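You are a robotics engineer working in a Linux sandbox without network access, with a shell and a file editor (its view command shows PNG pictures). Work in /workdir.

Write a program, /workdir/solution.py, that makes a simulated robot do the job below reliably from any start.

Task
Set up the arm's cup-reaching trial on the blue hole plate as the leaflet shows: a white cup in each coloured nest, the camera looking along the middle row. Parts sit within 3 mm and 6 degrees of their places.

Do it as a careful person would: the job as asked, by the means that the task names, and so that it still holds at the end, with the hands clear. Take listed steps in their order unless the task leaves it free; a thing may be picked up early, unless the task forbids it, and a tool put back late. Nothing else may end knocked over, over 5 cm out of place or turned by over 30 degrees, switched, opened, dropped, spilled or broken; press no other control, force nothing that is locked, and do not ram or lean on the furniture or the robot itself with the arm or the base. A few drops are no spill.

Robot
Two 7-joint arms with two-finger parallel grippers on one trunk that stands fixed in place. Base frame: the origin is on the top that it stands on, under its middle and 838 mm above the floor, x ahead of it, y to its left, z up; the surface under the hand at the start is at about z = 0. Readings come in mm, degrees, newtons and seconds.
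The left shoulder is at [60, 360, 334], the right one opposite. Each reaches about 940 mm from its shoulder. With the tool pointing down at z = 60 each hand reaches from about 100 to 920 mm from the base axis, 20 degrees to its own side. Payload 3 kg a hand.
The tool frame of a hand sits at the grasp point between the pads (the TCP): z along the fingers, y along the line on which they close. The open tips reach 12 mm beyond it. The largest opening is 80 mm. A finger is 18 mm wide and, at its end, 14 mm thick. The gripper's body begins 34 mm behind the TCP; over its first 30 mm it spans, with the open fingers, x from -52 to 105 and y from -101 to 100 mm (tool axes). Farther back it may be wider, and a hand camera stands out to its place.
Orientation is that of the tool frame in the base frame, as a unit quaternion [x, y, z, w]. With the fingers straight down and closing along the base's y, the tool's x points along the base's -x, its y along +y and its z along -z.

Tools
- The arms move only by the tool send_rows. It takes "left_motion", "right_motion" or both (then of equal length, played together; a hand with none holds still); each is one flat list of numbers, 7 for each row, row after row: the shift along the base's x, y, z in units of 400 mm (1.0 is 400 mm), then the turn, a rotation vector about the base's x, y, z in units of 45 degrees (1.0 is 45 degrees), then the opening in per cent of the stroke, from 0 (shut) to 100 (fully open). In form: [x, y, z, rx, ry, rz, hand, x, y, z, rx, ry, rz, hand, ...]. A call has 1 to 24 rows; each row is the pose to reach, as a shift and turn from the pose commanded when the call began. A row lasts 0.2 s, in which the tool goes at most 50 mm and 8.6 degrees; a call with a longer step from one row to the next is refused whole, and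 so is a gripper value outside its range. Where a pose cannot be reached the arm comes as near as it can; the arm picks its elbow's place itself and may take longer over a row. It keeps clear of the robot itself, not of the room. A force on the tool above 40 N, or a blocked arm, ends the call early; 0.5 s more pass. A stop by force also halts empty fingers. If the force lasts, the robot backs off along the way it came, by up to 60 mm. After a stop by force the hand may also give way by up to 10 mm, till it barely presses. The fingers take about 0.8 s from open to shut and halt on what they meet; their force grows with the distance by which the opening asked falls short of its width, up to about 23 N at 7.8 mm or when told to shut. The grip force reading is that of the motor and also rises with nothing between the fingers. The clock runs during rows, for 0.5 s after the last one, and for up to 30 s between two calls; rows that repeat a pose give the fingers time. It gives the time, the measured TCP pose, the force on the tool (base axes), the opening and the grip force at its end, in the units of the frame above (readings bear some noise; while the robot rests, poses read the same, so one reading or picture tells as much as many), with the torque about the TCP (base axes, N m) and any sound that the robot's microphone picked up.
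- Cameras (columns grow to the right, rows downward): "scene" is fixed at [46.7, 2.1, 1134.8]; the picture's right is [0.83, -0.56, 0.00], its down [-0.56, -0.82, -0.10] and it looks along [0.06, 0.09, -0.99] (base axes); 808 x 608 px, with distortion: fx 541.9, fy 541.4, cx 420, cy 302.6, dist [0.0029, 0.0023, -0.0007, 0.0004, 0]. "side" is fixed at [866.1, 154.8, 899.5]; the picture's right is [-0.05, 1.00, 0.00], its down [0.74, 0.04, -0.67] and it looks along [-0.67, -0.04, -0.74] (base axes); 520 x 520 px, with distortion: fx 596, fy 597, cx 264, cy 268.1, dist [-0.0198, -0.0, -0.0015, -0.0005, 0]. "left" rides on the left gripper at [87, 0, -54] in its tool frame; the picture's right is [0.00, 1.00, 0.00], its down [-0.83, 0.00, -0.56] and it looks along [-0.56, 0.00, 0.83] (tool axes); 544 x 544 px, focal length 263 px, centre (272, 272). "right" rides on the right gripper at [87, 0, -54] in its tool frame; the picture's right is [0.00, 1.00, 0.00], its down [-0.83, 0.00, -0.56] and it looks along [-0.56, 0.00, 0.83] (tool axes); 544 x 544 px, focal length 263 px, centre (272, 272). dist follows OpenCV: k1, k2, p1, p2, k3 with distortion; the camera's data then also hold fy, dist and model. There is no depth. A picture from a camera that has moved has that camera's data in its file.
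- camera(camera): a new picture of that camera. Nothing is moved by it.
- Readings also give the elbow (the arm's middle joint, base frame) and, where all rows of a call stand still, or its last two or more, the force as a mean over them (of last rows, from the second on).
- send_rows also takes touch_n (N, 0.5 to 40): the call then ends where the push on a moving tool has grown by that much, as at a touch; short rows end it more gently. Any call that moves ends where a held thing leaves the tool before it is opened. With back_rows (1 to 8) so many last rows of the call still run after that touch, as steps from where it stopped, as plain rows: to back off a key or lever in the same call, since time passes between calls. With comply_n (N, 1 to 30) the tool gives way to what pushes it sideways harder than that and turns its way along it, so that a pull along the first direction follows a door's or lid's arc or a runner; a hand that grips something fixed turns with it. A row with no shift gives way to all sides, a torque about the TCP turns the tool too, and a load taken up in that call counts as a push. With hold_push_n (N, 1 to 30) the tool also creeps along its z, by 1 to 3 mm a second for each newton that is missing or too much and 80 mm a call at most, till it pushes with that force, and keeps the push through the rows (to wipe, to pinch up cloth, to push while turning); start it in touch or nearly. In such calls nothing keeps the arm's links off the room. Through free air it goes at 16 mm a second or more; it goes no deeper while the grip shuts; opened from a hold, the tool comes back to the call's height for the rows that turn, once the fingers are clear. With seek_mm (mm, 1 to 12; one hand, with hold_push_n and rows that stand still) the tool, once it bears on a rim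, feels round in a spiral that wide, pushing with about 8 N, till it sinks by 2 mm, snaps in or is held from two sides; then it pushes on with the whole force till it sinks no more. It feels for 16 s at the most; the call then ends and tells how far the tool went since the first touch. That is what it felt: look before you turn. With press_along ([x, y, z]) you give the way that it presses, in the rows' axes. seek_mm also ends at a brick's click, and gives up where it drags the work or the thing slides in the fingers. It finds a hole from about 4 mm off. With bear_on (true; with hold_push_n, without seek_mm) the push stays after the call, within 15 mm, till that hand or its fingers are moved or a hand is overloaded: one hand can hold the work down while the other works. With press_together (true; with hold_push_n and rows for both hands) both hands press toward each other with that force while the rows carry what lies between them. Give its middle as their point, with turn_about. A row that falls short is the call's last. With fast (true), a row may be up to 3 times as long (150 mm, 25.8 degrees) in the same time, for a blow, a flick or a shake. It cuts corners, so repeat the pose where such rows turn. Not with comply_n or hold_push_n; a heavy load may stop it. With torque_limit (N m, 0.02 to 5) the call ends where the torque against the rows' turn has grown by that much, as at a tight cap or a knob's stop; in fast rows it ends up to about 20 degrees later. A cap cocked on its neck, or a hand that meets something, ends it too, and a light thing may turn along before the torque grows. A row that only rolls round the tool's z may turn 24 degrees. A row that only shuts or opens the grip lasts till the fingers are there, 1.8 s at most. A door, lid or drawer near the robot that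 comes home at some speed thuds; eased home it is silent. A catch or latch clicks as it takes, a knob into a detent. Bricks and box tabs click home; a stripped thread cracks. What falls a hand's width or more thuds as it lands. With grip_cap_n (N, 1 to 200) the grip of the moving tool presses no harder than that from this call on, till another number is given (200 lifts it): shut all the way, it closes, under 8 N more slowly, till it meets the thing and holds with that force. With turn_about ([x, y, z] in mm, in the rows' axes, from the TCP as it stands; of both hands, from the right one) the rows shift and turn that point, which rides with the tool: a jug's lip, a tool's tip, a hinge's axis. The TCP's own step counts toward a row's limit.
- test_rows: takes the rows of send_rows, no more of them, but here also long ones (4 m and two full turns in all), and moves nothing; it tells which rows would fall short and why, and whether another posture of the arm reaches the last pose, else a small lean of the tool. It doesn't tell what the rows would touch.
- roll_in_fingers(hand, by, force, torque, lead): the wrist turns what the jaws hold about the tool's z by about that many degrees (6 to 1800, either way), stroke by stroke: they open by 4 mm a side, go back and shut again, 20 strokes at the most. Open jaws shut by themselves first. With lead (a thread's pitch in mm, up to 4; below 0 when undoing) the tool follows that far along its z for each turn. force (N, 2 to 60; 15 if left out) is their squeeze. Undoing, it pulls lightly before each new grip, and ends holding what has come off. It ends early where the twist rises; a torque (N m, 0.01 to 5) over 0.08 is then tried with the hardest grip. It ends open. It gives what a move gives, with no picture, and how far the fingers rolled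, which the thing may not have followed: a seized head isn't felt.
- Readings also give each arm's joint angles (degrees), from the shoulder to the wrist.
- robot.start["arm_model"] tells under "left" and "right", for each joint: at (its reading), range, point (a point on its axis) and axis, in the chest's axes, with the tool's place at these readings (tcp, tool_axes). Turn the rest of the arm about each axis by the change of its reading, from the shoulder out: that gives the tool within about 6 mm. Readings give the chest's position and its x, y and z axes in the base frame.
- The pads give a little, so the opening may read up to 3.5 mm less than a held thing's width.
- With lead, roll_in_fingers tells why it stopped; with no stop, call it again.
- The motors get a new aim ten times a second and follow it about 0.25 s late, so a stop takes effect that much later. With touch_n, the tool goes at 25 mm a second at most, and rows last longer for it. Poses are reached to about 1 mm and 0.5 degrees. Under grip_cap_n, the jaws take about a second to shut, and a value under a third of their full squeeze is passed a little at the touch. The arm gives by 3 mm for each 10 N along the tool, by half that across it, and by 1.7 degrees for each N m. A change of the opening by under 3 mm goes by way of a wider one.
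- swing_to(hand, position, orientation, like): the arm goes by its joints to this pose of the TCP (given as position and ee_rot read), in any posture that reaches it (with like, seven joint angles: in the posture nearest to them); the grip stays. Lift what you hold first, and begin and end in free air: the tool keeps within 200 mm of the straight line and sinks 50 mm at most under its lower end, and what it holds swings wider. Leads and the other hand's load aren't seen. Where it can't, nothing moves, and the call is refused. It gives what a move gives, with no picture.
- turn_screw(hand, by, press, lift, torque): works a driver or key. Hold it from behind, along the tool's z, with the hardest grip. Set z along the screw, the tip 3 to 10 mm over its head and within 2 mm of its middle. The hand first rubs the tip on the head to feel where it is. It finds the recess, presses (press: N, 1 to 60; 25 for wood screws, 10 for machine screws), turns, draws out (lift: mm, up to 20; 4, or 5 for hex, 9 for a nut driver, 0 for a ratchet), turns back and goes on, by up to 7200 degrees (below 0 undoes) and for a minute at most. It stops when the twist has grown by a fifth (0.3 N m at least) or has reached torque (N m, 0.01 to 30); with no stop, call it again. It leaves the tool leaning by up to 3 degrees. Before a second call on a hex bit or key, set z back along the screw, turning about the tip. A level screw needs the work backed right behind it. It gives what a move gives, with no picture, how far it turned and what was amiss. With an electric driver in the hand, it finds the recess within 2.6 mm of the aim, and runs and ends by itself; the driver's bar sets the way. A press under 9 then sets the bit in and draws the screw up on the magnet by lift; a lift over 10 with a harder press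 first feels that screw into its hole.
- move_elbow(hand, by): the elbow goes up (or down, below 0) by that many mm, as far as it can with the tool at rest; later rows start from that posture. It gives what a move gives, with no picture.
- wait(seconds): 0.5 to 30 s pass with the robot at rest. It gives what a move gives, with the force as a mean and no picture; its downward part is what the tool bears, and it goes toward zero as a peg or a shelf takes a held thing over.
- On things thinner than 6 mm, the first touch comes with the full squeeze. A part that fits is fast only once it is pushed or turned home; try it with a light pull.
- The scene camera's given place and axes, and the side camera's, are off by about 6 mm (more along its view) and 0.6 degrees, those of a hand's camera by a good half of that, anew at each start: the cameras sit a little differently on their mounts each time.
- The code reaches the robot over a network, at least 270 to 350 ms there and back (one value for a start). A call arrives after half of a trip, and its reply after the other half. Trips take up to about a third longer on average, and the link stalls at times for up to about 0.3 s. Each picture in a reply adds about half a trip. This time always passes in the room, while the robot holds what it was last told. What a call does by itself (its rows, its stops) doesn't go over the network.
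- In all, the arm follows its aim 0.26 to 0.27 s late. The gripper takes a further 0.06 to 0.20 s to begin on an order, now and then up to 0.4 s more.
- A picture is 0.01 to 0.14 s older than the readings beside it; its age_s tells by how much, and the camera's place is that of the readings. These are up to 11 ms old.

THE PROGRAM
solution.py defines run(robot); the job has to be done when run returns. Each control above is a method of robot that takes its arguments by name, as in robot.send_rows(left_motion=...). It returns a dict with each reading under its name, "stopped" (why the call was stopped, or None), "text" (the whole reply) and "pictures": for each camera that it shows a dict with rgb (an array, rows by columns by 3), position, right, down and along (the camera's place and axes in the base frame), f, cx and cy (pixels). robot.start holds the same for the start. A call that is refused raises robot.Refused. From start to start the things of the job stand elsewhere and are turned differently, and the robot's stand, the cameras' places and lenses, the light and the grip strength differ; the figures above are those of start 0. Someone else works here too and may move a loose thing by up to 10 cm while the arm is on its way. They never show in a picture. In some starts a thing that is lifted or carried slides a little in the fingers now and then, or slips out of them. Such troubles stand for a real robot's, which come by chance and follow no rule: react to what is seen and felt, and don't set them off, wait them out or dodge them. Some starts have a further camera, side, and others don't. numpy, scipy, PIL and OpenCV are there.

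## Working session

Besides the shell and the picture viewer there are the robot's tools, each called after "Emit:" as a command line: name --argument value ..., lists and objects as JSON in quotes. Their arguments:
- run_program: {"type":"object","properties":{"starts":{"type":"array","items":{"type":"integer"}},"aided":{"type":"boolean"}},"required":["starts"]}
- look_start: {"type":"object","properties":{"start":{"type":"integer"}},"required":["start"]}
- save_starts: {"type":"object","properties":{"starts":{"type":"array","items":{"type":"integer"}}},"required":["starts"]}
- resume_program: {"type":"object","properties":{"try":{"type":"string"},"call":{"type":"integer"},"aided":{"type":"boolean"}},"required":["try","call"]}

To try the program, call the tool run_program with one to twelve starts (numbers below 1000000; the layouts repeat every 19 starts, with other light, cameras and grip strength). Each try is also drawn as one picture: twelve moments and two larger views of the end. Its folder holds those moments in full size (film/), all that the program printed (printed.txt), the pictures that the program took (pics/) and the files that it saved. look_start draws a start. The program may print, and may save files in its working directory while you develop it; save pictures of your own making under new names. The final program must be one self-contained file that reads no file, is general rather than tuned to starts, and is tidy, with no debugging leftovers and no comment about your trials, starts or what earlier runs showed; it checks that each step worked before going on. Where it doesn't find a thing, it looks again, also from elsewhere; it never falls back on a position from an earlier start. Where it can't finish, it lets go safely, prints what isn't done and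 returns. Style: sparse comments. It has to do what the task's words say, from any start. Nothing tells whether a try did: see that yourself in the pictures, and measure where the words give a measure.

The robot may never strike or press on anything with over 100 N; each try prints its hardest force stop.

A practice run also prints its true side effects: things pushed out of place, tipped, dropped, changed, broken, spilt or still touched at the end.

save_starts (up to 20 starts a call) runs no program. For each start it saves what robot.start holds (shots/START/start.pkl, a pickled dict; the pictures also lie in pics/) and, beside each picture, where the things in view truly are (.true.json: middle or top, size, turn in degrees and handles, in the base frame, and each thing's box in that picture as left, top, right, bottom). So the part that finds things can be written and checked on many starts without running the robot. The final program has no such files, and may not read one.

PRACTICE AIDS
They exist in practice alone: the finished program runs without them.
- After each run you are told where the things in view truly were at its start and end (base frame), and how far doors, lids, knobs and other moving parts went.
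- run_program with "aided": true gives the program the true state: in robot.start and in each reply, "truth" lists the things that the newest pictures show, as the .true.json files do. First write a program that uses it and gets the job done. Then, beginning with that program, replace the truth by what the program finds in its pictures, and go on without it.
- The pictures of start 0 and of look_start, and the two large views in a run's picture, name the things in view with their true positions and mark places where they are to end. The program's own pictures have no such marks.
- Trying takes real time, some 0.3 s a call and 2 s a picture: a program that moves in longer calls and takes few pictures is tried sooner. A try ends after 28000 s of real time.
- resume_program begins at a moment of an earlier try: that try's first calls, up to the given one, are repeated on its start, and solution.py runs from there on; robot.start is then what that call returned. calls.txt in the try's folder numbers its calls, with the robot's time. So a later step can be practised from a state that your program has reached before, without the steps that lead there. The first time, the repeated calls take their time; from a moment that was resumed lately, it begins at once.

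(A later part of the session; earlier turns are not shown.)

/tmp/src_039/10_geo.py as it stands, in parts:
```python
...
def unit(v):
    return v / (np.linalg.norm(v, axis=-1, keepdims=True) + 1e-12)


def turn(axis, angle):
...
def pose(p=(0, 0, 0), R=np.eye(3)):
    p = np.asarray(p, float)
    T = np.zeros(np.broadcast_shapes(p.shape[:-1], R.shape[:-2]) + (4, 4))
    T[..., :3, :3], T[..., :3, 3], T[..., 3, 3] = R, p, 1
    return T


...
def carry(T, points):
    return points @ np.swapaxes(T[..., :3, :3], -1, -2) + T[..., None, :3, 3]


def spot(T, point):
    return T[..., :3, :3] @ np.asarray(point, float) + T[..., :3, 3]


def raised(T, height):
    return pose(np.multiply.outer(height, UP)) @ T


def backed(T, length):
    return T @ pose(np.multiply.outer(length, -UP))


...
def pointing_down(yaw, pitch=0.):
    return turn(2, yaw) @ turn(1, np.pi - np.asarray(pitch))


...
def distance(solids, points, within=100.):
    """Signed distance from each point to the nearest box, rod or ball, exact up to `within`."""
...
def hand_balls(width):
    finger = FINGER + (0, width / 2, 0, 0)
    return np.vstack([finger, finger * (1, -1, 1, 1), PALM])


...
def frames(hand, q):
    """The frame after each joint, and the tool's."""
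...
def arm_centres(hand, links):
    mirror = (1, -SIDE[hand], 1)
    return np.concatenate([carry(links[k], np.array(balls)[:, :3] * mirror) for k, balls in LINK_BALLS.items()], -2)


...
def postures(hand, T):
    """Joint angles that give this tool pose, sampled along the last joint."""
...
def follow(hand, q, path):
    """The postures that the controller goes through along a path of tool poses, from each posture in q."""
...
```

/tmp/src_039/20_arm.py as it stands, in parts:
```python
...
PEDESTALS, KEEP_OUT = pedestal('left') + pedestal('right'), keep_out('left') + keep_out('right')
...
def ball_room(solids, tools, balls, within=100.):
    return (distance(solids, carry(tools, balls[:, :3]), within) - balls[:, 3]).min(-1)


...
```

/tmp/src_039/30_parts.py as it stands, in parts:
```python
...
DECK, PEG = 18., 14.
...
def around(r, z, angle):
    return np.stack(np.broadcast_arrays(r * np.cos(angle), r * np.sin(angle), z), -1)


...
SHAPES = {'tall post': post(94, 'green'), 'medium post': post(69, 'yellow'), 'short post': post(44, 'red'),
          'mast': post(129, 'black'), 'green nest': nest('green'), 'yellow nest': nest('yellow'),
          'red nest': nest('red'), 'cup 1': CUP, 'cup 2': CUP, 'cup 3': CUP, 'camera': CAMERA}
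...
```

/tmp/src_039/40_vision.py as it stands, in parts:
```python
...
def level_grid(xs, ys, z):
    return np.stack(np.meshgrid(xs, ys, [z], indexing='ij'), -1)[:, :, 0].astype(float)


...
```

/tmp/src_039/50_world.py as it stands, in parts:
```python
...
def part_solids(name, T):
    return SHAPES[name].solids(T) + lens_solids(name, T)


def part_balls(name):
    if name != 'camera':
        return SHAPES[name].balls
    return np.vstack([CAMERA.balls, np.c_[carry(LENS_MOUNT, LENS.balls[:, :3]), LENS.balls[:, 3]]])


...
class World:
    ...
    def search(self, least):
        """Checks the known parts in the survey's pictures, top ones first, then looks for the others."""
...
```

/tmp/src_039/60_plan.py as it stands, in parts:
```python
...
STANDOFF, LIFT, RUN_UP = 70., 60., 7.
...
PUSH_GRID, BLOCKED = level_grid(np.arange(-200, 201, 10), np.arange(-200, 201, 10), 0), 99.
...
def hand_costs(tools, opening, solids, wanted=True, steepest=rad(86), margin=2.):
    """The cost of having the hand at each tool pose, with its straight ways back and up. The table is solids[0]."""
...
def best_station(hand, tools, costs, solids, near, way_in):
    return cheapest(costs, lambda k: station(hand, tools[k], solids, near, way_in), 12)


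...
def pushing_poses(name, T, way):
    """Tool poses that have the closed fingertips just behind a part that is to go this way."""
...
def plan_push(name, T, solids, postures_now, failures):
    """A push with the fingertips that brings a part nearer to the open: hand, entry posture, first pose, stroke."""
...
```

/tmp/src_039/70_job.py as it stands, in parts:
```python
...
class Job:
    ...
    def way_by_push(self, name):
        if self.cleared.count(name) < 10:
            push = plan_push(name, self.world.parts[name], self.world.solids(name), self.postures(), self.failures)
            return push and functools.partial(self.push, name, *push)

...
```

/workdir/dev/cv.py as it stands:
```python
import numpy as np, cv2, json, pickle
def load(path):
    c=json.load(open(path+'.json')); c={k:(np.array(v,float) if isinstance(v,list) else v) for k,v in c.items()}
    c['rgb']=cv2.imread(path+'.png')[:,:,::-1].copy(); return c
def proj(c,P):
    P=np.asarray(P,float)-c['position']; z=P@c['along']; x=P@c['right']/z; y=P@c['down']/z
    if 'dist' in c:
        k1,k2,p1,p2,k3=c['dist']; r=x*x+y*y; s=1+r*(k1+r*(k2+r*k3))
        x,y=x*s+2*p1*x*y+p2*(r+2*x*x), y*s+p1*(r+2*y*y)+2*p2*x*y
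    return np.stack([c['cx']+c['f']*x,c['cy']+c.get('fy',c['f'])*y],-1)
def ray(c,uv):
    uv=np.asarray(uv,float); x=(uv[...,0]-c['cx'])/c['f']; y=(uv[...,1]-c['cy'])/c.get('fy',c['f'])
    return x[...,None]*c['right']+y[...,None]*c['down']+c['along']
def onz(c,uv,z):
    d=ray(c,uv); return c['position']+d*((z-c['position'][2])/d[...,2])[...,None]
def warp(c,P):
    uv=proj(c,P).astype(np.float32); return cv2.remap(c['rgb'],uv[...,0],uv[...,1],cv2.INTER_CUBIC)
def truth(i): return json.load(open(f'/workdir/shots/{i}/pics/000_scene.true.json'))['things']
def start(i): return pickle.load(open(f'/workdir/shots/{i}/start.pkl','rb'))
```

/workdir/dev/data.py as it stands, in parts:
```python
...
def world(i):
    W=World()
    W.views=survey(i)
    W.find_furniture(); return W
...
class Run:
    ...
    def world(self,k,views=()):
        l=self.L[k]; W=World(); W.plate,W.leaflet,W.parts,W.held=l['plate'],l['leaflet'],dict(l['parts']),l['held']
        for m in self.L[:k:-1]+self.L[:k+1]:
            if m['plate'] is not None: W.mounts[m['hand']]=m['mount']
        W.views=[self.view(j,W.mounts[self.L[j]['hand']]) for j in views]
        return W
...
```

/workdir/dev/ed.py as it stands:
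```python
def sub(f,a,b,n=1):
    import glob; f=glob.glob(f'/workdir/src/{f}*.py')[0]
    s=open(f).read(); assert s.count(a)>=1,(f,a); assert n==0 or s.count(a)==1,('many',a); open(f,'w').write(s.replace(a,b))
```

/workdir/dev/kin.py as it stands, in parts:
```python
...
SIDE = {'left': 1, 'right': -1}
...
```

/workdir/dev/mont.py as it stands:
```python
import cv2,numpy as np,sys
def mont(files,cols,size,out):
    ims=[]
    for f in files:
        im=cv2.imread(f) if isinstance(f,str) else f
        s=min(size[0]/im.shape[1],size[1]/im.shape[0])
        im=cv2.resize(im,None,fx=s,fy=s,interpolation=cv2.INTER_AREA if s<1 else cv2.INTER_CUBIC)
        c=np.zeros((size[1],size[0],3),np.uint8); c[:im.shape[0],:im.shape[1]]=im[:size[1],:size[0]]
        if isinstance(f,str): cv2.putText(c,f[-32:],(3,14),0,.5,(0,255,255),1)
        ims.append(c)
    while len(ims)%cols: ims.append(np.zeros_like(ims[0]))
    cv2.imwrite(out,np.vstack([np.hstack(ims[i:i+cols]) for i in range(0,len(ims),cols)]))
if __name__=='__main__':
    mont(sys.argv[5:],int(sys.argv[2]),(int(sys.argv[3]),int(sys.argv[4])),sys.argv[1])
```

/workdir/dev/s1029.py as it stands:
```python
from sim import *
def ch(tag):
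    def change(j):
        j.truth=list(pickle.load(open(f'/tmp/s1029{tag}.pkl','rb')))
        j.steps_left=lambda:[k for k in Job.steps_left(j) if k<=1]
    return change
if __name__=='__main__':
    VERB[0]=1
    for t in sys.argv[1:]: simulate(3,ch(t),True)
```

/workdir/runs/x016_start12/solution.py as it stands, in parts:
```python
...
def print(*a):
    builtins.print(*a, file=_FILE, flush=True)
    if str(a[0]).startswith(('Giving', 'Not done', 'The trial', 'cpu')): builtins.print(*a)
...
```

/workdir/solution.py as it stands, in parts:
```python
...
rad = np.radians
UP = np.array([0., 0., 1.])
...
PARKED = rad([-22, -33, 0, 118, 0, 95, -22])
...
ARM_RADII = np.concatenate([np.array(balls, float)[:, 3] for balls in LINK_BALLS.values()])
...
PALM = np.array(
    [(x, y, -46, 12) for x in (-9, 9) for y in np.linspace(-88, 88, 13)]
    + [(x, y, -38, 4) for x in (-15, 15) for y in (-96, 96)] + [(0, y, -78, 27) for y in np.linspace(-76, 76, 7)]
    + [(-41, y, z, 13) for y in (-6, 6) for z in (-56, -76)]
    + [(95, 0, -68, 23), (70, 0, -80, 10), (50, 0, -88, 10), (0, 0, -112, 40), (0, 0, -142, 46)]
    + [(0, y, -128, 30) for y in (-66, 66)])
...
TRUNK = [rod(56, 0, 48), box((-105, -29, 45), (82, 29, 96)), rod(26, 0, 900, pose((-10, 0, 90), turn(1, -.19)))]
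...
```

Emit:
run_program --starts '[0]' --aided true

```text
start 0: the program ran to its end; ended at 96 s after 133 calls; force stops 0; side effects: none; picture: runs/044_start0/film.png
truly, at the start (base frame, mm): short post middle [416.0, 66.0, 22.0], turned -50.0 degrees; red cup nest middle [298.0, 400.0, 15.0], turned 6.0 degrees; white trial cup middle [138.0, 195.0, 25.0], turned 92.0 degrees; medium post middle [176.0, -25.0, 13.0], turned -91.0 degrees; yellow cup nest middle [406.0, -42.0, 14.0], turned -82.0 degrees; white trial cup middle [452.0, 385.0, 25.0], turned 59.0 degrees; tall post middle [21.0, -126.0, 47.0], turned 143.0 degrees; green cup nest middle [100.0, 11.0, 15.0], turned 111.0 degrees; white trial cup middle [437.0, 149.0, 25.0], turned -3.0 degrees; camera mast middle [415.0, -165.0, 69.0], turned -90.0 degrees; white trial camera middle [337.0, 221.0, 39.0], turned -121.0 degrees; leaflet middle [613.0, 21.0, 133.0], turned -83.0 degrees
truly, at the end (base frame, mm): short post middle [416.0, 66.0, 22.0], turned -50.0 degrees; red cup nest middle [298.0, 400.0, 15.0], turned 6.0 degrees; white trial cup middle [138.0, 195.0, 25.0], turned 92.0 degrees; medium post middle [176.0, -25.0, 13.0], turned -91.0 degrees; yellow cup nest middle [406.0, -42.0, 14.0], turned -82.0 degrees; white trial cup middle [452.0, 385.0, 25.0], turned 59.0 degrees; tall post middle [21.0, -126.0, 47.0], turned 143.0 degrees; green cup nest middle [100.0, 11.0, 15.0], turned 111.0 degrees; white trial cup middle [437.0, 149.0, 25.0], turned -3.0 degrees; camera mast middle [415.0, -165.0, 69.0], turned -90.0 degrees; white trial camera middle [337.0, 221.0, 39.0], turned -121.0 degrees
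right -50 14
right 130 14
right 40 14
right -140 14
left -50 14
left 130 14
left 40 14
left -140 14
```

```bash
cd /workdir; cp /tmp/final_039.py solution.py; cd dev; python3 - <<'E'
import pickle
L=pickle.load(open('/workdir/runs/044_start0/log.pkl','rb'))
for l in L[:3]: print(l[4][:900],'\n')
E
cat /tmp/n0a.txt /tmp/n0b.txt | cut -c1-220
```

```text
right hand would fall short: row 14, 15, 16, 17, 18, 19, 20, 21, 22, 23, 24 (row 14: the arm would meet the robot's body; short by 7.0 mm and 1.0 degrees; no clear posture reaches the last pose from here; it does with the tool turned by [-14.0, 6.0, -1.0] degrees about the base axes) 

every row is in reach 

every row is in reach 

0 medium post [ 82. -67.  13.] 255 15 ok 96s cpu 99 mp:r32.3*90 mp:r21.7*90 mp:r6.7 ['no clear way for the right arm']
1 medium post [92. 45. 13.] 125 18 ok 64s cpu 9 PUSH-mp:r[ 46. -80.]z37l30 mp:r2.5*90 mp:r6.4 []
2 medium post [73. 73. 13.] 105 12 ok 47s cpu 3 mp:r5.0*90 mp:r5.3 []
3 tall post [115.  52.  13.] 34 5 ok 49s cpu 4 tp:r8.4*90 tp:r5.8 []
4 medium post [109.  -7.  13.] 18 7 ok 29s cpu 2 mp:r7.7 []
5 short post [ 192. -293.   13.] 323 13 ok 47s cpu 2 sp:r7.3*90 sp:r6.3 []
6 cup 3 [125. 449.  22.] 216 18 ok 28s cpu 2 c2:r2.8 []
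7 medium post [ 15. 114.  13.] 120 3 ok 99s cpu 29 cc:r3.8*0 PUSH-mp:r[32. 18.]z38l30 mp:r4.7*90 mp:r5.3 ['no clear way for the right arm', 'no clear way for the right arm', 'no clear way for the right arm']
8 cup 2 [107.  94.  22.] 131 17 ok 76s cpu 15 PUSH-c2:r[26. 26.]z37l30 c2:l12.8*81 c2:r5.8 []
9 tall post [116.  30.  13.] 349 6 ok 41s cpu 8 PUSH-tp:r[ 32. -18.]z36l30 tp:r6.0 []
10 cup 3 [135. 223.  22.] 23 13 ok 52s cpu 11 PUSH-c3:r[ 31. -54.]z45l45 c3:r7.5 []
11 short post [115. -22.  13.] 52 17 ok 67s cpu 11 PUSH-sp:l[65. 65.]z22l45 sp:r3.1*90 sp:r7.5 []
200 medium post [ 59. -74.  13.] 259 15 ok 61s cpu 6 mp:l6.4*90 mp:r6.3 []
201 medium post [149.   2.  13.] 37 18 ok 29s cpu 2 mp:r6.5 []
100 medium post [112. -41.  13.] 335 15 ok 41s cpu 10 PUSH-mp:l[-10. -36.]z37l30 mp:l6.6 []
101 medium post [120.  36.  13.] 18 18 ok 28s cpu 2 mp:r5.7 []
102 medium post [68. 85. 13.] 64 12 ok 66s cpu 11 c2:r2.0*0 mp:r3.8*90 mp:r5.3 []
103 tall post [78. 43. 13.] 125 5 ok 139s cpu 58 yn:r3.0*0 mp:r0.6*0 gn:l2.4*0 PUSH-tp:l[ 32. -18.]z36l45 tp:l8.3*90 tp:r8.5 []
104 medium post [119. -74.  13.] 336 7 ok 31s cpu 2 mp:l7.8 []
105 short post [ 192. -318.   13.] 256 13 ok 71s cpu 14 PUSH-sp:l[ 0. 62.]z34l30 sp:l6.5*90 sp:r7.6 []
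106 cup 3 [184. 440.  22.] 34 18 ok 28s cpu 2 c2:r2.8 []
107 medium post [17. 85. 13.] 197 3 ok 88s cpu 14 PUSH-mp:l[62.  0.]z23l15 mp:r10.8*90 mp:r5.6 []
108 cup 2 [160.  72.  23.] 343 17 ok 33s cpu 3 c2:l6.0 []
109 tall post [109.  92.  13.] 25 6 ok 28s cpu 2 tp:r8.0 []
110 cup 3 [133. 260.  22.] 13 13 ok 97s cpu 18 PUSH-c3:r[36. 10.]z43l45 c2:r2.9*0 c3:r8.8*0 c3:l1.9 []
111 short post [123. -41.  13.] 62 17 ok 69s cpu 20 PUSH-sp:l[ 54. -31.]z36l30 c2:l2.2*0 sp:r9.7 []
300 medium post [ 74. -73.  13.] 269 15 ok 61s cpu 6 mp:l5.4*90 mp:r6.3 []
302 medium post [49. 76. 13.] 77 12 ok 69s cpu 10 c2:r2.0*0 mp:r4.0*90 mp:r5.3 []
304 medium post [ 61. -77.  13.] 225 7 ok 125s cpu 40 PUSH-mp:l[-26. -26.]z22l45 gn:l2.6*0 PUSH-mp:l[ 36. -10.]z23l15 PUSH-mp:l[-18. -32.]z23l30 mp:l3.8*90 mp:r6.3 ['no clear way for the right arm']
```

```bash
cd /workdir/dev; export OMP_NUM_THREADS=1 OPENBLAS_NUM_THREADS=1; cat > q3.py <<'E'
from data import *
import re
L=pickle.load(open('/workdir/runs/044_start0/log.pkl','rb'))
rows=[]
for h,q,path,op,text in L:
    B=hand_balls(op); F=B[:-len(PALM)]
    m=re.search(r'\(row (\d+): ([^;]*); short by (\S+) mm',text)
    k=int(m[1])-1 if m else 24
    why=m[2][:30] if m else ''
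    j=max(k-1,0); k=min(k,23)
    Q=follow(h,q[None],path)[0]; c=arm_centres(h,frames(h,Q[k])); ar=(distance(TRUNK,c)-ARM_RADII).min()
    pd=distance(TRUNK,carry(path[k],PALM[:,:3]))-PALM[:,3]
    rows.append((why,f"{h[0]} {op} k{k} fing {ball_room(TRUNK,path[:j+1],F).min():.0f}>{ball_room(TRUNK,path[k],F):.0f} palm {ball_room(TRUNK,path[:j+1],PALM).min():.0f}>{ball_room(TRUNK,path[k],PALM):.0f} {PALM[pd.argmin(),:3].round()} at {carry(path[k],PALM[:,:3])[pd.argmin()].round()} arm {ar:.0f} {m[3] if m else ''}"))
for w,r in sorted(rows): print(w[-12:],re.sub(r'\s+',' ',r.replace('.]',']').replace('. ',' ')))
E
python3 q3.py
```

```text
 l 0 k23 fing -16>-16 palm -22>-22 [ 9 44 -46] at [69 1 86] arm -35 
 l 0 k23 fing -17>-17 palm -25>-23 [ 9 29 -46] at [66 18 73] arm -0 
 l 0 k23 fing -1>3 palm 11>11 [ 9 -29 -46] at [105 -33 57] arm 19 
 l 0 k23 fing -1>5 palm 1>1 [ 9 73 -46] at [ 94 22 100] arm 22 
 l 0 k23 fing -2>-2 palm 4>4 [ 9 -15 -46] at [ 96 -35 72] arm 38 
 l 0 k23 fing -2>1 palm -1>-1 [ -9 -59 -46] at [ 81 -30 107] arm 38 
 l 0 k23 fing -3>-3 palm -2>-2 [ 9 15 -46] at [ 91 -33 79] arm 24 
 l 0 k23 fing -4>-2 palm -3>-3 [-41 -6 -56] at [ 92 -12 90] arm 38 
 l 0 k23 fing -4>-4 palm -13>-13 [ 9 59 -46] at [81 24 91] arm -6 
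 l 0 k23 fing -4>-4 palm -18>-18 [ 9 73 -46] at [76 13 86] arm -39 
 l 0 k23 fing -6>-6 palm -6>-6 [ 95 0 -68] at [ 25 -3 134] arm 25 
 l 0 k23 fing -7>-7 palm -9>-9 [ 9 44 -46] at [ 85 -22 96] arm -32 
 l 0 k23 fing -7>-7 palm 5>5 [ -9 -29 -46] at [ 99 -30 76] arm 38 
 l 0 k23 fing -8>-8 palm 9>9 [ 95 0 -68] at [ 34 -34 128] arm 38 
 l 0 k23 fing 10>10 palm -5>-5 [ 9 44 -46] at [ 88 -33 84] arm 38 
 l 0 k23 fing 13>13 palm -11>-11 [ -9 -73 -46] at [ 83 -22 91] arm 38 
 l 0 k23 fing 1>1 palm -22>-22 [ 9 59 -46] at [ 60 -11 86] arm -58 
 l 0 k23 fing 5>5 palm -8>-8 [ 95 0 -68] at [ 19 -24 118] arm -37 
 l 40 k23 fing -16>-16 palm -23>-23 [ -9 -44 -46] at [ 71 -16 73] arm -7 
 l 40 k23 fing -1>2 palm 6>6 [-41 -6 -56] at [ 90 -46 89] arm 38 
 l 40 k23 fing -3>1 palm 10>10 [ -9 -29 -46] at [104 -33 65] arm 38 
 l 40 k23 fing -4>-4 palm 11>11 [ -9 -44 -46] at [101 -41 81] arm 38 
 r 0 k23 fing -0>3 palm 8>8 [ 9 -73 -46] at [102 -26 96] arm 30 
 r 0 k23 fing -11>-11 palm -2>-2 [ 9 29 -46] at [89 36 82] arm 38 
 r 0 k23 fing -14>-14 palm -26>-26 [ -9 44 -46] at [67 -8 82] arm 19 
 r 0 k23 fing -15>-15 palm -17>-17 [ 9 -29 -46] at [77 18 90] arm 17 
 r 0 k23 fing -1>2 palm 4>4 [ 9 -59 -46] at [ 93 8 108] arm 22 
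 r 0 k23 fing -2>-0 palm -6>-6 [ 9 -44 -46] at [88 23 97] arm 19 
 r 0 k23 fing -2>-2 palm 5>5 [ 9 29 -46] at [86 45 80] arm 38 
 r 0 k23 fing -2>2 palm 3>3 [ 9 59 -46] at [53 44 98] arm 38 
 r 0 k23 fing -3>1 palm 21>21 [ 9 29 -46] at [115 31 74] arm 38 
 r 0 k23 fing -4>-1 palm -4>-4 [ -9 -44 -46] at [62 37 94] arm -39 
 r 0 k23 fing -4>-4 palm -12>-12 [ -9 -59 -46] at [57 29 92] arm -13 
 r 0 k23 fing -4>-4 palm -9>-9 [ 9 -44 -46] at [ 85 -25 79] arm 16 
 r 0 k23 fing -5>-5 palm -1>-1 [ 9 44 -46] at [77 40 96] arm 38 
 r 0 k23 fing -9>-9 palm -15>-15 [-41 6 -56] at [75 25 94] arm 38 
 r 0 k23 fing 16>16 palm -8>-8 [ 9 -59 -46] at [85 32 89] arm 38 
 r 0 k23 fing 20>20 palm -15>-15 [ 9 -73 -46] at [71 23 93] arm -22 
 r 0 k23 fing 4>7 palm -2>-2 [ -9 73 -46] at [ 87 -17 105] arm 38 
 r 40 k23 fing -4>-0 palm 2>2 [ -9 29 -46] at [96 33 71] arm 38 
 r 40 k23 fing -4>-3 palm 8>8 [ -9 -44 -46] at [99 40 76] arm 38 
 r 40 k23 fing 19>19 palm -13>-13 [-41 6 -56] at [82 29 96] arm 38 
 r 40 k23 fing 19>19 palm -8>-8 [-41 6 -56] at [61 34 85] arm -8 
 the other a l 0 k4 fing 93>84 palm 54>54 [ 0 0 -142] at [ 130 -152 292] arm -41 8.0
 the other a l 0 k4 fing 93>86 palm 54>54 [ 0 0 -142] at [ 124 -157 293] arm 38 17.0
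 the other a l 0 k5 fing 79>52 palm 54>40 [ 15 -96 -38] at [ -1 -66 177] arm 30 34.0
 the other a l 0 k5 fing 81>54 palm 54>54 [ 0 0 -142] at [ 97 -149 259] arm -57 32.0
 the other a l 0 k5 fing 82>55 palm 52>32 [ 95 0 -68] at [ 20 -61 221] arm 38 33.0
 the other a l 0 k6 fing 53>32 palm 54>39 [ 15 -96 -38] at [ 20 -53 168] arm 38 21.0
 the other a l 0 k6 fing 57>37 palm 54>53 [-15 -96 -38] at [ 56 -12 181] arm 35 26.0
 the other a l 0 k6 fing 68>52 palm 54>54 [ 0 0 -142] at [ 110 -149 231] arm 38 27.0
 the other a l 40 k4 fing 93>81 palm 54>54 [ 0 0 -142] at [ 125 -158 286] arm 38 23.0
 the other a l 40 k4 fing 93>82 palm 54>54 [ 0 0 -142] at [ 106 -142 290] arm 38 5.0
 the other a l 40 k5 fing 84>60 palm 54>54 [ 0 0 -142] at [ 98 -147 267] arm 38 25.0
 the other a l 40 k5 fing 88>58 palm 54>54 [ 0 0 -142] at [ 121 -153 267] arm 38 17.0
 the other a l 40 k6 fing 61>37 palm 54>54 [ 0 0 -142] at [ 119 -149 222] arm 38 17.0
 the other a l 40 k6 fing 63>35 palm 54>54 [ 0 0 -142] at [ 112 -143 240] arm 38 16.0
 the other a r 0 k3 fing 93>93 palm 54>54 [ 0 0 -142] at [128 157 319] arm 38 3.0
 the other a r 0 k4 fing 93>86 palm 54>54 [ 0 0 -142] at [135 160 288] arm 38 13.0
 the other a r 0 k5 fing 80>50 palm 54>54 [ 0 0 -142] at [121 152 252] arm -12 32.0
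 the other a r 0 k5 fing 82>55 palm 54>44 [ 15 96 -38] at [ 25 49 197] arm 38 32.0
 the other a r 0 k5 fing 83>54 palm 54>54 [ 0 0 -142] at [120 152 257] arm -6 27.0
 the other a r 0 k5 fing 84>53 palm 54>54 [ 0 0 -142] at [135 148 257] arm 38 7.0
 the other a r 0 k6 fing 62>36 palm 54>54 [ 0 0 -142] at [127 151 229] arm 38 21.0
 the other a r 0 k6 fing 64>41 palm 54>45 [ 95 0 -68] at [ 53 40 211] arm 38 26.0
 the other a r 40 k5 fing 83>56 palm 54>54 [ 0 0 -142] at [ 85 139 268] arm 32 31.0
 the other a r 40 k5 fing 89>60 palm 54>54 [ 0 0 -142] at [103 151 266] arm 38 34.0
 the robot's l 0 k16 fing -2>-4 palm 16>15 [ 9 -88 -46] at [-23 -53 115] arm 18 5.0
 the robot's l 0 k16 fing -3>-6 palm 18>18 [ 95 0 -68] at [ 65 15 137] arm 3 6.0
 the robot's l 0 k17 fing -0>-1 palm -9>-12 [ 9 -44 -46] at [ 70 -11 96] arm 21 4.0
 the robot's l 0 k17 fing -1>-3 palm 10>7 [ 9 59 -46] at [ 86 -37 113] arm -61 4.0
 the robot's l 0 k17 fing -1>-3 palm 12>11 [-41 6 -56] at [ 73 -53 89] arm -74 4.0
 the robot's l 0 k17 fing -1>-4 palm 12>8 [ 95 0 -68] at [110 15 110] arm 38 4.0
 the robot's l 0 k17 fing -3>-6 palm 15>14 [ 9 -29 -46] at [ 38 -55 100] arm 28 7.0
 the robot's l 0 k18 fing -1>-2 palm 28>27 [ 9 44 -46] at [ 89 -67 66] arm 38 4.0
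 the robot's l 0 k18 fing -2>-4 palm -3>-4 [ 95 0 -68] at [ 26 11 134] arm 12 5.0
 the robot's l 0 k18 fing -2>-4 palm 13>10 [ 95 0 -68] at [ 39 17 133] arm -20 6.0
 the robot's l 0 k18 fing 35>32 palm -7>-10 [ 9 73 -46] at [ 48 -23 98] arm -26 6.0
 the robot's l 0 k19 fing 1>-1 palm -8>-11 [ -9 -44 -46] at [ 46 -28 97] arm -21 3.0
 the robot's l 0 k19 fing 7>6 palm -2>-5 [ 95 0 -68] at [ 22 25 115] arm -19 7.0
 the robot's l 0 k21 fing -2>-4 palm 0>-1 [ 9 44 -46] at [ 87 -38 82] arm 38 7.0
 the robot's l 0 k21 fing -3>-2 palm 5>4 [ 9 0 -46] at [ 92 -41 73] arm 38 4.0
 the robot's l 0 k7 fing 50>34 palm 39>19 [-15 96 -38] at [ 21 -31 132] arm -49 29.0
 the robot's l 40 k16 fing 0>-3 palm -0>-4 [ 9 -73 -46] at [ 86 -26 103] arm -3 5.0
 the robot's l 40 k16 fing 5>3 palm -4>-7 [-15 -96 -38] at [ 3 -15 116] arm -7 3.0
 the robot's l 40 k19 fing 2>1 palm -16>-19 [ 9 -59 -46] at [ 59 -21 89] arm -23 6.0
 the robot's l 40 k7 fing 40>27 palm 49>23 [ -9 -73 -46] at [ 47 -27 131] arm -30 35.0
 the robot's r 0 k13 fing 27>26 palm 4>1 [ -9 -59 -46] at [ 71 32 108] arm -62 7.0
 the robot's r 0 k13 fing 30>28 palm 4>1 [ 9 -59 -46] at [ 57 38 106] arm -59 4.0
 the robot's r 0 k15 fing 0>-1 palm -4>-7 [ -9 -29 -46] at [ 65 29 101] arm 19 5.0
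 the robot's r 0 k17 fing -0>-3 palm 13>12 [ 15 96 -38] at [-14 42 143] arm 38 4.0
 the robot's r 0 k18 fing -2>-5 palm 4>2 [ 15 96 -38] at [ 8 18 136] arm 38 5.0
 the robot's r 0 k18 fing -3>-6 palm 11>9 [ 9 -29 -46] at [89 49 76] arm 38 7.0
 the robot's r 0 k19 fing -2>-5 palm 15>12 [ 95 0 -68] at [ 80 -5 131] arm 15 8.0
 the robot's r 0 k20 fing -2>-3 palm 21>18 [ 95 0 -68] at [ 56 12 137] arm 34 7.0
 the robot's r 0 k20 fing -4>-2 palm 7>5 [ -9 -44 -46] at [ 62 45 101] arm -56 4.0
 the robot's r 0 k20 fing 0>-2 palm 15>12 [ 95 0 -68] at [ 99 -7 126] arm 38 3.0
 the robot's r 0 k20 fing 16>14 palm -3>-6 [ 95 0 -68] at [ 22 17 134] arm 5 5.0
 the robot's r 0 k21 fing 14>11 palm -19>-20 [ -9 73 -46] at [74 14 83] arm -12 4.0
 the robot's r 0 k21 fing 19>17 palm 5>2 [ 95 0 -68] at [ 56 9 121] arm -12 4.0
 the robot's r 0 k21 fing 3>1 palm -1>-2 [ 15 96 -38] at [-12 29 98] arm 25 6.0
 the robot's r 0 k22 fing 25>24 palm -14>-15 [ -9 -73 -46] at [51 26 90] arm 27 7.0
 the robot's r 0 k7 fing 42>26 palm 42>23 [ 15 -96 -38] at [ 25 30 139] arm -41 21.0
 the robot's r 0 k7 fing 43>36 palm 20>17 [ 15 96 -38] at [-29 46 139] arm -4 11.0
 the robot's r 40 k14 fing 0>-3 palm 5>2 [-41 6 -56] at [ 76 34 110] arm 21 3.0
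 the robot's r 40 k16 fing -1>-4 palm -4>-7 [ 9 73 -46] at [ 77 26 101] arm 38 5.0
 the robot's r 40 k17 fing -1>-3 palm 13>10 [-41 6 -56] at [ 77 41 115] arm 38 5.0
 the robot's r 40 k17 fing -2>-4 palm -6>-8 [ -9 15 -46] at [77 33 96] arm -13 6.0
 the robot's r 40 k20 fing -1>-3 palm -15>-18 [ -9 59 -46] at [50 20 90] arm -29 5.0
 the robot's r 40 k20 fing 0>-2 palm 13>12 [ -9 59 -46] at [96 48 72] arm 38 4.0
 the robot's r 40 k7 fing 26>16 palm 54>28 [ -9 59 -46] at [ 49 29 136] arm -28 34.0
 the robot's r 40 k7 fing 41>23 palm 50>34 [-41 -6 -56] at [ 37 47 143] arm -32 23.0
```

```bash
cd /workdir/dev; export OMP_NUM_THREADS=1 OPENBLAS_NUM_THREADS=1; tail -n 4 /tmp/n0a.txt /tmp/n0b.txt | cut -c1-220; cat ed.py; python3 - <<'E'
from ed import sub
sub('60',"spot(T, SHAPES[name].middle)[2] + 8, carry","spot(T, SHAPES[name].middle)[2] + 10, carry")
sub('60','''def way_out(name, T, solids):''','''def room_to_rest(name, T, solids, shifts):
    """For each level shift of a part: whether it would be clear of everything there, and still have ground under it."""
    balls = part_balls(name)
    below = spot(T, SHAPES[name].middle) * (1, 1, 0) + (carry(T, balls[:, :3])[:, 2].min() - 4) * UP
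    free = ball_room(solids + PEDESTALS, pose(shifts) @ raised(T, 2.), balls) > -1.5
    return free & (distance(solids, below + shifts) < 0)


def way_out(name, T, solids):''')
sub('60','''    shape, balls, shifts = SHAPES[name], part_balls(name), pose(PUSH_GRID)
    below = spot(T, shape.middle) * (1, 1, 0) + (carry(T, balls[:, :3])[:, 2].min() - 4) * UP
    free = ball_room(solids + PEDESTALS, shifts @ raised(T, 2.), balls) > -1.5
    free &= distance(solids, below + PUSH_GRID) < 0
    elsewhere = free & (np.linalg.norm(PUSH_GRID, axis=2) > 25) & (below[0] + PUSH_GRID[..., 0] > 40)
''','''    shape, shifts, free = SHAPES[name], pose(PUSH_GRID), room_to_rest(name, T, solids, PUSH_GRID)
    elsewhere = free & (np.linalg.norm(PUSH_GRID, axis=2) > 25) & (spot(T, shape.middle)[0] + PUSH_GRID[..., 0] > 40)
''')
sub('60','''    cells = np.int32((np.multiply.outer(np.linspace(.1, 1, 10), shifts) - PUSH_GRID[0, 0]) / 10 + .5)
    passed = way_out(name, T, solids)[cells[..., 0], cells[..., 1]]
''','''    cells = np.int32((shifts - PUSH_GRID[0, 0]) / 10 + .5)
    left = way_out(name, T, solids)[cells[:, 0], cells[:, 1]]
    free = room_to_rest(name, T, solids, np.multiply.outer(np.linspace(.1, 1, 10), shifts)).all(0) & (left < BLOCKED)
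''')
sub('60',"ranks = np.where(passed.max(0) < BLOCKED, passed[-1] + np","ranks = np.where(free, left + np")
sub('60',"[:min(40, np.isfinite(ranks).sum())]","[:free.sum()]")
E
python3 s1029.py a > /tmp/a.txt & python3 s1029.py b > /tmp/b.txt; wait; cat /tmp/a.txt /tmp/b.txt
```

```text
==> /tmp/n0a.txt <==
201 medium post [149.   2.  13.] 37 18 ok 29s cpu 2 mp:r6.5 []
202 medium post [64. 83. 13.] 139 12 ok 134s cpu 45 PUSH-mp:r[ 26. -26.]z23l15 PUSH-mp:l[ 18. -32.]z17l15 c2:r2.0*0 PUSH-mp:r[ 18. -32.]z24l30 mp:r6.7*90 mp:r6.4 []
203 tall post [133.  27.  13.] 313 5 ok 69s cpu 12 mp:r1.6*0 tp:r6.8*90 tp:r5.8 []
204 medium post [  85. -108.   13.] 215 7 ok 61s cpu 11 PUSH-mp:l[ 18. -32.]z22l15 mp:l2.9*90 mp:l6.1 []

==> /tmp/n0b.txt <==
111 short post [123. -41.  13.] 62 17 ok 69s cpu 20 PUSH-sp:l[ 54. -31.]z36l30 c2:l2.2*0 sp:r9.7 []
300 medium post [ 74. -73.  13.] 269 15 ok 61s cpu 6 mp:l5.4*90 mp:r6.3 []
302 medium post [49. 76. 13.] 77 12 ok 69s cpu 10 c2:r2.0*0 mp:r4.0*90 mp:r5.3 []
304 medium post [ 61. -77.  13.] 225 7 ok 125s cpu 40 PUSH-mp:l[-26. -26.]z22l45 gn:l2.6*0 PUSH-mp:l[ 36. -10.]z23l15 PUSH-mp:l[-18. -32.]z23l30 mp:l3.8*90 mp:r6.3 ['no clear way for the right arm']
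def sub(f,a,b,n=1):
    import glob; f=glob.glob(f'/workdir/src/{f}*.py')[0]
    s=open(f).read(); assert s.count(a)>=1,(f,a); assert n==0 or s.count(a)==1,('many',a); open(f,'w').write(s.replace(a,b))
PUSH medium post right [ 70. 100.  36.] [ 10. -36.   0.] 45.0
MOVE yellow nest right 3.4 to [181.  36.  44.] 2 hold [ 0.  0. 25.] 70.0 open 66
MOVE camera right 3.5 to [175. 235.   4.] 108 hold [ 0.  0. 56.] 20.0 open 54.4
3 STUCK I find no way to grasp the medium post 61s cpu 74 PUSH-mp:r[ 10. -36.]z36l45 yn:r3.4*90 cc:r3.5*0 []
MOVE yellow nest left 7.0 to [166.  37.  44.] 2 hold [-7.  1. 27.] 70.0 open 66
3 STUCK I find no way to grasp the medium post 31s cpu 43 yn:l7.0*90 []
```

```bash
cd /workdir/dev; export OMP_NUM_THREADS=1 OPENBLAS_NUM_THREADS=1; pkill -f near.py; cat > q4.py <<'E'
from data import *
def rich(name,T,way,n=1500):
    rng=np.random.default_rng(0)
    points, body, fingers = carry(T, part_balls(name)[:, :3]), part_solids(name, T), hand_balls(0)[:-len(PALM)]
    low, high = points.min(0), points.max(0)
    heading,lean,yaw,side=rng.uniform((0,0,0,-7),(7,1,7,7),(n,4)).T
    R=turn(2,heading)@turn(1,lean)@turn(2,-heading)@pointing_down(yaw)
    tools = backed(pose((low + high) * (.5, .5, 0)+np.outer(side,np.cross(way,UP)), R), 9.)
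    highest, tips = spot(T, SHAPES[name].middle)[2] + 10, carry(tools, fingers[:, :3])[..., 2].min(1) - 3
    heights = [z for z in (low[2] + 4, low[2] + 9, DECK + 2.4, low[2] + 28) if low[2] < z < highest]
    tools = raised(tools, rng.choice(heights,n)-tips)
    run_up = pose(np.outer(np.arange(-100, 0, 2), way))
    touching = ball_room(body, run_up[:, None] @ tools, fingers) < 0
    tools = run_up[touching.argmax(0)] @ tools
    return pose(-RUN_UP * way) @ tools[touching.any(0) & (ball_room(body, tools, PALM) > 8)]
for tag in sys.argv[1]:
    W=World(); W.plate,W.leaflet,W.parts=pickle.load(open(f'/tmp/s1029b.pkl','rb'))
    name='medium post'; T=pickle.load(open(f'/tmp/s1029{tag}.pkl','rb'))[2][name]; W.parts[name]=T
    solids=W.solids(name)
    for h in (330,345,0,15,30,60,75,90,105,120,135,150,165,180):
      for f in (pushing_poses,rich):
        shift=around(55.,0,rad(h)); t0=time.time()
        starts, stroke = f(name, T, unit(shift)), shift + RUN_UP * unit(shift)
        static=ball_room(solids,starts,hand_balls(0))>2
        costs = hand_costs(starts, 0, solids + part_solids(name, T)) + .04 * starts[:, 2, 3]; n0=np.isfinite(costs).sum()
        for share in np.linspace(.2, 1, 5):
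            costs += hand_costs(pose(share * stroke) @ starts, 0, solids, np.isfinite(costs)) / 5
        ok=np.isfinite(costs); pr=np.min([ball_room(TRUNK,pose(s*stroke)@starts,PALM) for s in np.linspace(0,1,6)],0)
        o={hand: best_station(hand, starts, costs, solids, PARKED, backed) for hand in SIDE}
        print(tag,h,f.__name__[:4],len(starts),static.sum(),n0,ok.sum(),(ok&(pr>4)).sum(),(ok&(pr>10)).sum(),[round(float(c),1) for c,k,_ in o.values()],f'{time.time()-t0:.1f}s',end=' | ')
      print()
E
python3 q4.py a > /tmp/a.txt & python3 q4.py b > /tmp/b.txt; wait; cat /tmp/a.txt /tmp/b.txt
```

```text
a 330 push 272 48 27 11 11 5 [16.0, inf] 0.2s | a 330 rich 1349 178 98 22 16 9 [11.4, 5.7] 0.7s | 
a 345 push 272 30 23 12 10 8 [13.8, inf] 0.2s | a 345 rich 1350 120 69 29 24 11 [inf, 5.2] 0.7s | 
a 0 push 268 18 12 12 12 7 [inf, inf] 0.2s | a 0 rich 1346 69 39 35 28 13 [14.1, inf] 0.7s | 
a 15 push 270 4 2 0 0 0 [inf, inf] 0.1s | a 15 rich 1338 24 14 10 8 4 [inf, inf] 0.4s | 
a 30 push 279 1 1 1 0 0 [inf, inf] 0.1s | a 30 rich 1340 17 15 11 7 3 [inf, 5.5] 0.4s | 
a 60 push 280 6 5 1 1 1 [9.4, 4.9] 0.1s | a 60 rich 1362 24 18 9 7 2 [9.5, 4.8] 0.4s | 
a 75 push 282 9 7 4 3 1 [9.4, 4.1] 0.1s | a 75 rich 1376 27 18 9 8 2 [8.3, 4.8] 0.4s | 
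a 90 push 280 8 5 2 2 1 [9.2, 4.1] 0.1s | a 90 rich 1378 32 18 9 8 4 [7.7, 4.6] 0.4s | 
a 105 push 284 9 3 2 2 0 [inf, inf] 0.1s | a 105 rich 1385 44 18 9 8 3 [6.7, 4.7] 0.4s | 
a 120 push 281 8 4 2 1 1 [8.4, 5.3] 0.1s | a 120 rich 1384 64 30 13 12 6 [6.2, 4.4] 0.6s | 
a 135 push 274 9 8 5 4 1 [7.4, 4.7] 0.1s | a 135 rich 1392 79 69 21 17 6 [7.1, 4.8] 0.5s | 
a 150 push 274 12 10 4 4 3 [7.5, 4.8] 0.2s | a 150 rich 1380 88 66 14 14 7 [6.7, 4.5] 0.5s | 
a 165 push 273 28 20 6 3 2 [inf, 5.1] 0.2s | a 165 rich 1381 96 76 23 21 13 [6.1, 4.6] 0.8s | 
a 180 push 272 42 30 6 6 2 [9.1, 5.6] 0.2s | a 180 rich 1392 138 96 21 19 11 [7.8, 4.9] 0.5s | 
b 330 push 270 22 10 3 3 1 [inf, inf] 0.1s | b 330 rich 1340 96 35 1 1 0 [inf, inf] 0.5s | 
b 345 push 268 21 10 2 1 1 [inf, inf] 0.1s | b 345 rich 1324 49 20 4 3 1 [11.4, 9.2] 0.3s | 
b 0 push 266 0 0 0 0 0 [inf, inf] 0.0s | b 0 rich 1330 5 0 0 0 0 [inf, inf] 0.2s | 
b 15 push 270 0 0 0 0 0 [inf, inf] 0.0s | b 15 rich 1326 0 0 0 0 0 [inf, inf] 0.3s | 
b 30 push 279 0 0 0 0 0 [inf, inf] 0.0s | b 30 rich 1326 0 0 0 0 0 [inf, inf] 0.4s | 
b 60 push 278 0 0 0 0 0 [inf, inf] 0.0s | b 60 rich 1343 0 0 0 0 0 [inf, inf] 0.3s | 
b 75 push 276 0 0 0 0 0 [inf, inf] 0.0s | b 75 rich 1346 0 0 0 0 0 [inf, inf] 0.2s | 
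b 90 push 274 0 0 0 0 0 [inf, inf] 0.0s | b 90 rich 1358 0 0 0 0 0 [inf, inf] 0.3s | 
b 105 push 282 0 0 0 0 0 [inf, inf] 0.0s | b 105 rich 1364 0 0 0 0 0 [inf, inf] 0.3s | 
b 120 push 278 0 0 0 0 0 [inf, inf] 0.0s | b 120 rich 1372 0 0 0 0 0 [inf, inf] 0.3s | 
b 135 push 270 0 0 0 0 0 [inf, inf] 0.1s | b 135 rich 1381 7 0 0 0 0 [inf, inf] 0.4s | 
b 150 push 272 8 0 0 0 0 [inf, inf] 0.1s | b 150 rich 1372 27 0 0 0 0 [inf, inf] 0.3s | 
b 165 push 274 13 10 3 2 0 [inf, inf] 0.1s | b 165 rich 1376 64 27 5 5 2 [10.1, 6.1] 0.5s | 
b 180 push 272 29 15 0 0 0 [inf, inf] 0.1s | b 180 rich 1388 94 43 2 2 1 [9.0, 6.1] 0.4s | 
```

```bash
cd /workdir/dev; export OMP_NUM_THREADS=1 OPENBLAS_NUM_THREADS=1; python3 - <<'E'
from ed import sub
sub('60','''PUSH_GRID, BLOCKED = level_grid(np.arange(-200, 201, 10), np.arange(-200, 201, 10), 0), 99.
''','''PUSH_GRID, DEAD_END, BLOCKED = level_grid(np.arange(-200, 201, 10), np.arange(-200, 201, 10), 0), 98., 99.
# Stances of a pushing hand: where it leans, how far, its turn from the push (degrees), and its offset to the side.
SQUARE = np.array([(*lean, yaw, 0) for lean in [(0, 0), *itertools.product(range(0, 360, 45), (15, 30, 45))]
                   for yaw in range(0, 360, 90)])
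OBLIQUE = np.random.default_rng(0).uniform((0, 0, 0, -7), (360, 57, 360, 7), (800, 4))
''')
sub('60','def pushing_poses(name, T, way):','def pushing_poses(name, T, way, stances=SQUARE):')
sub('60','''    leans = [np.eye(3)] + [turn(2, heading) @ turn(1, lean) @ turn(2, -heading)
                           for heading in rad(np.arange(0, 360, 45)) for lean in rad([15, 30, 45])]
    turns = np.array(leans)[:, None] @ pointing_down(np.arctan2(way[1], way[0]) + rad([0, 90, 180, 270]))
    tools = backed(pose((low + high) * (.5, .5, 0), turns.reshape(-1, 3, 3)), 9.)
''','''    heading, lean, yaw = rad(stances[:, :3]).T
    turns = turn(2, heading) @ turn(1, lean) @ turn(2, -heading) @ pointing_down(np.arctan2(way[1], way[0]) + yaw)
    tools = backed(pose((low + high) * (.5, .5, 0) + stances[:, 3:] * np.cross(way, UP), turns), 9.)
''')
sub('60',"for an easy grasp, or BLOCKED.","for an easy grasp, DEAD_END or BLOCKED.")
sub('60',"np.where(free, BLOCKED - 1, BLOCKED)","np.where(free, DEAD_END, BLOCKED)")
sub('60',"def plan_push(name, T, solids, postures_now, failures):","def plan_push(name, T, solids, postures_now, failures, bar):")
sub('60',"(left < BLOCKED)","(left < bar)")
sub('60','''    for shift in shifts[np.argsort(ranks)[:free.sum()]]:
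        starts, stroke = pushing_poses(name, T, unit(shift)), shift''','''    for shift, stances in itertools.product(shifts[np.argsort(ranks)[:free.sum()]], (SQUARE, OBLIQUE)):
        starts, stroke = pushing_poses(name, T, unit(shift), stances), shift''')
sub('70','def way_by_push(self, name):','def way_by_push(self, name, bar=DEAD_END):')
sub('70','self.world.solids(name), self.postures(), self.failures)\n            return push','self.world.solids(name), self.postures(), self.failures, bar)\n            return push')
sub('70','''            move = move or other in loose + [name] and self.way_by_push(other)
            if move:
                return move
''','''            move = move or other in loose + [name] and self.way_by_push(other)
            if move:
                return move
        return self.way_by_push(name, BLOCKED)
''')
E
python3 s1029.py a > /tmp/a.txt & python3 s1029.py b > /tmp/b.txt; wait; cat /tmp/a.txt /tmp/b.txt
```

```text
PUSH medium post right [ 70. 100.  36.] [ 10. -36.   0.] 45.0
MOVE yellow nest right 3.4 to [181.  36.  44.] 2 hold [ 0.  0. 25.] 70.0 open 66
MOVE camera right 3.5 to [175. 235.   4.] 108 hold [ 0.  0. 56.] 20.0 open 54.4
3 STUCK I find no way to grasp the medium post 61s cpu 82 PUSH-mp:r[ 10. -36.]z36l45 yn:r3.4*90 cc:r3.5*0 []
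PUSH medium post right [81. 52. 38.] [-36.  10.   0.] 31.0
PUSH medium post left [-50.  72.  24.] [62.  0.  0.] 30.0
PUSH medium post right [68. 56. 37.] [24. 89.  0.] 46.0
MOVE medium post right 5.4 to [265.  10.   4.] 24 hold [-7.  0. 61.] 70.0 open 40
3 ok 100s cpu 55 PUSH-mp:r[-36.  10.]z38l31 PUSH-mp:l[62.  0.]z24l30 PUSH-mp:r[24. 89.]z37l46 mp:r5.4 []
```

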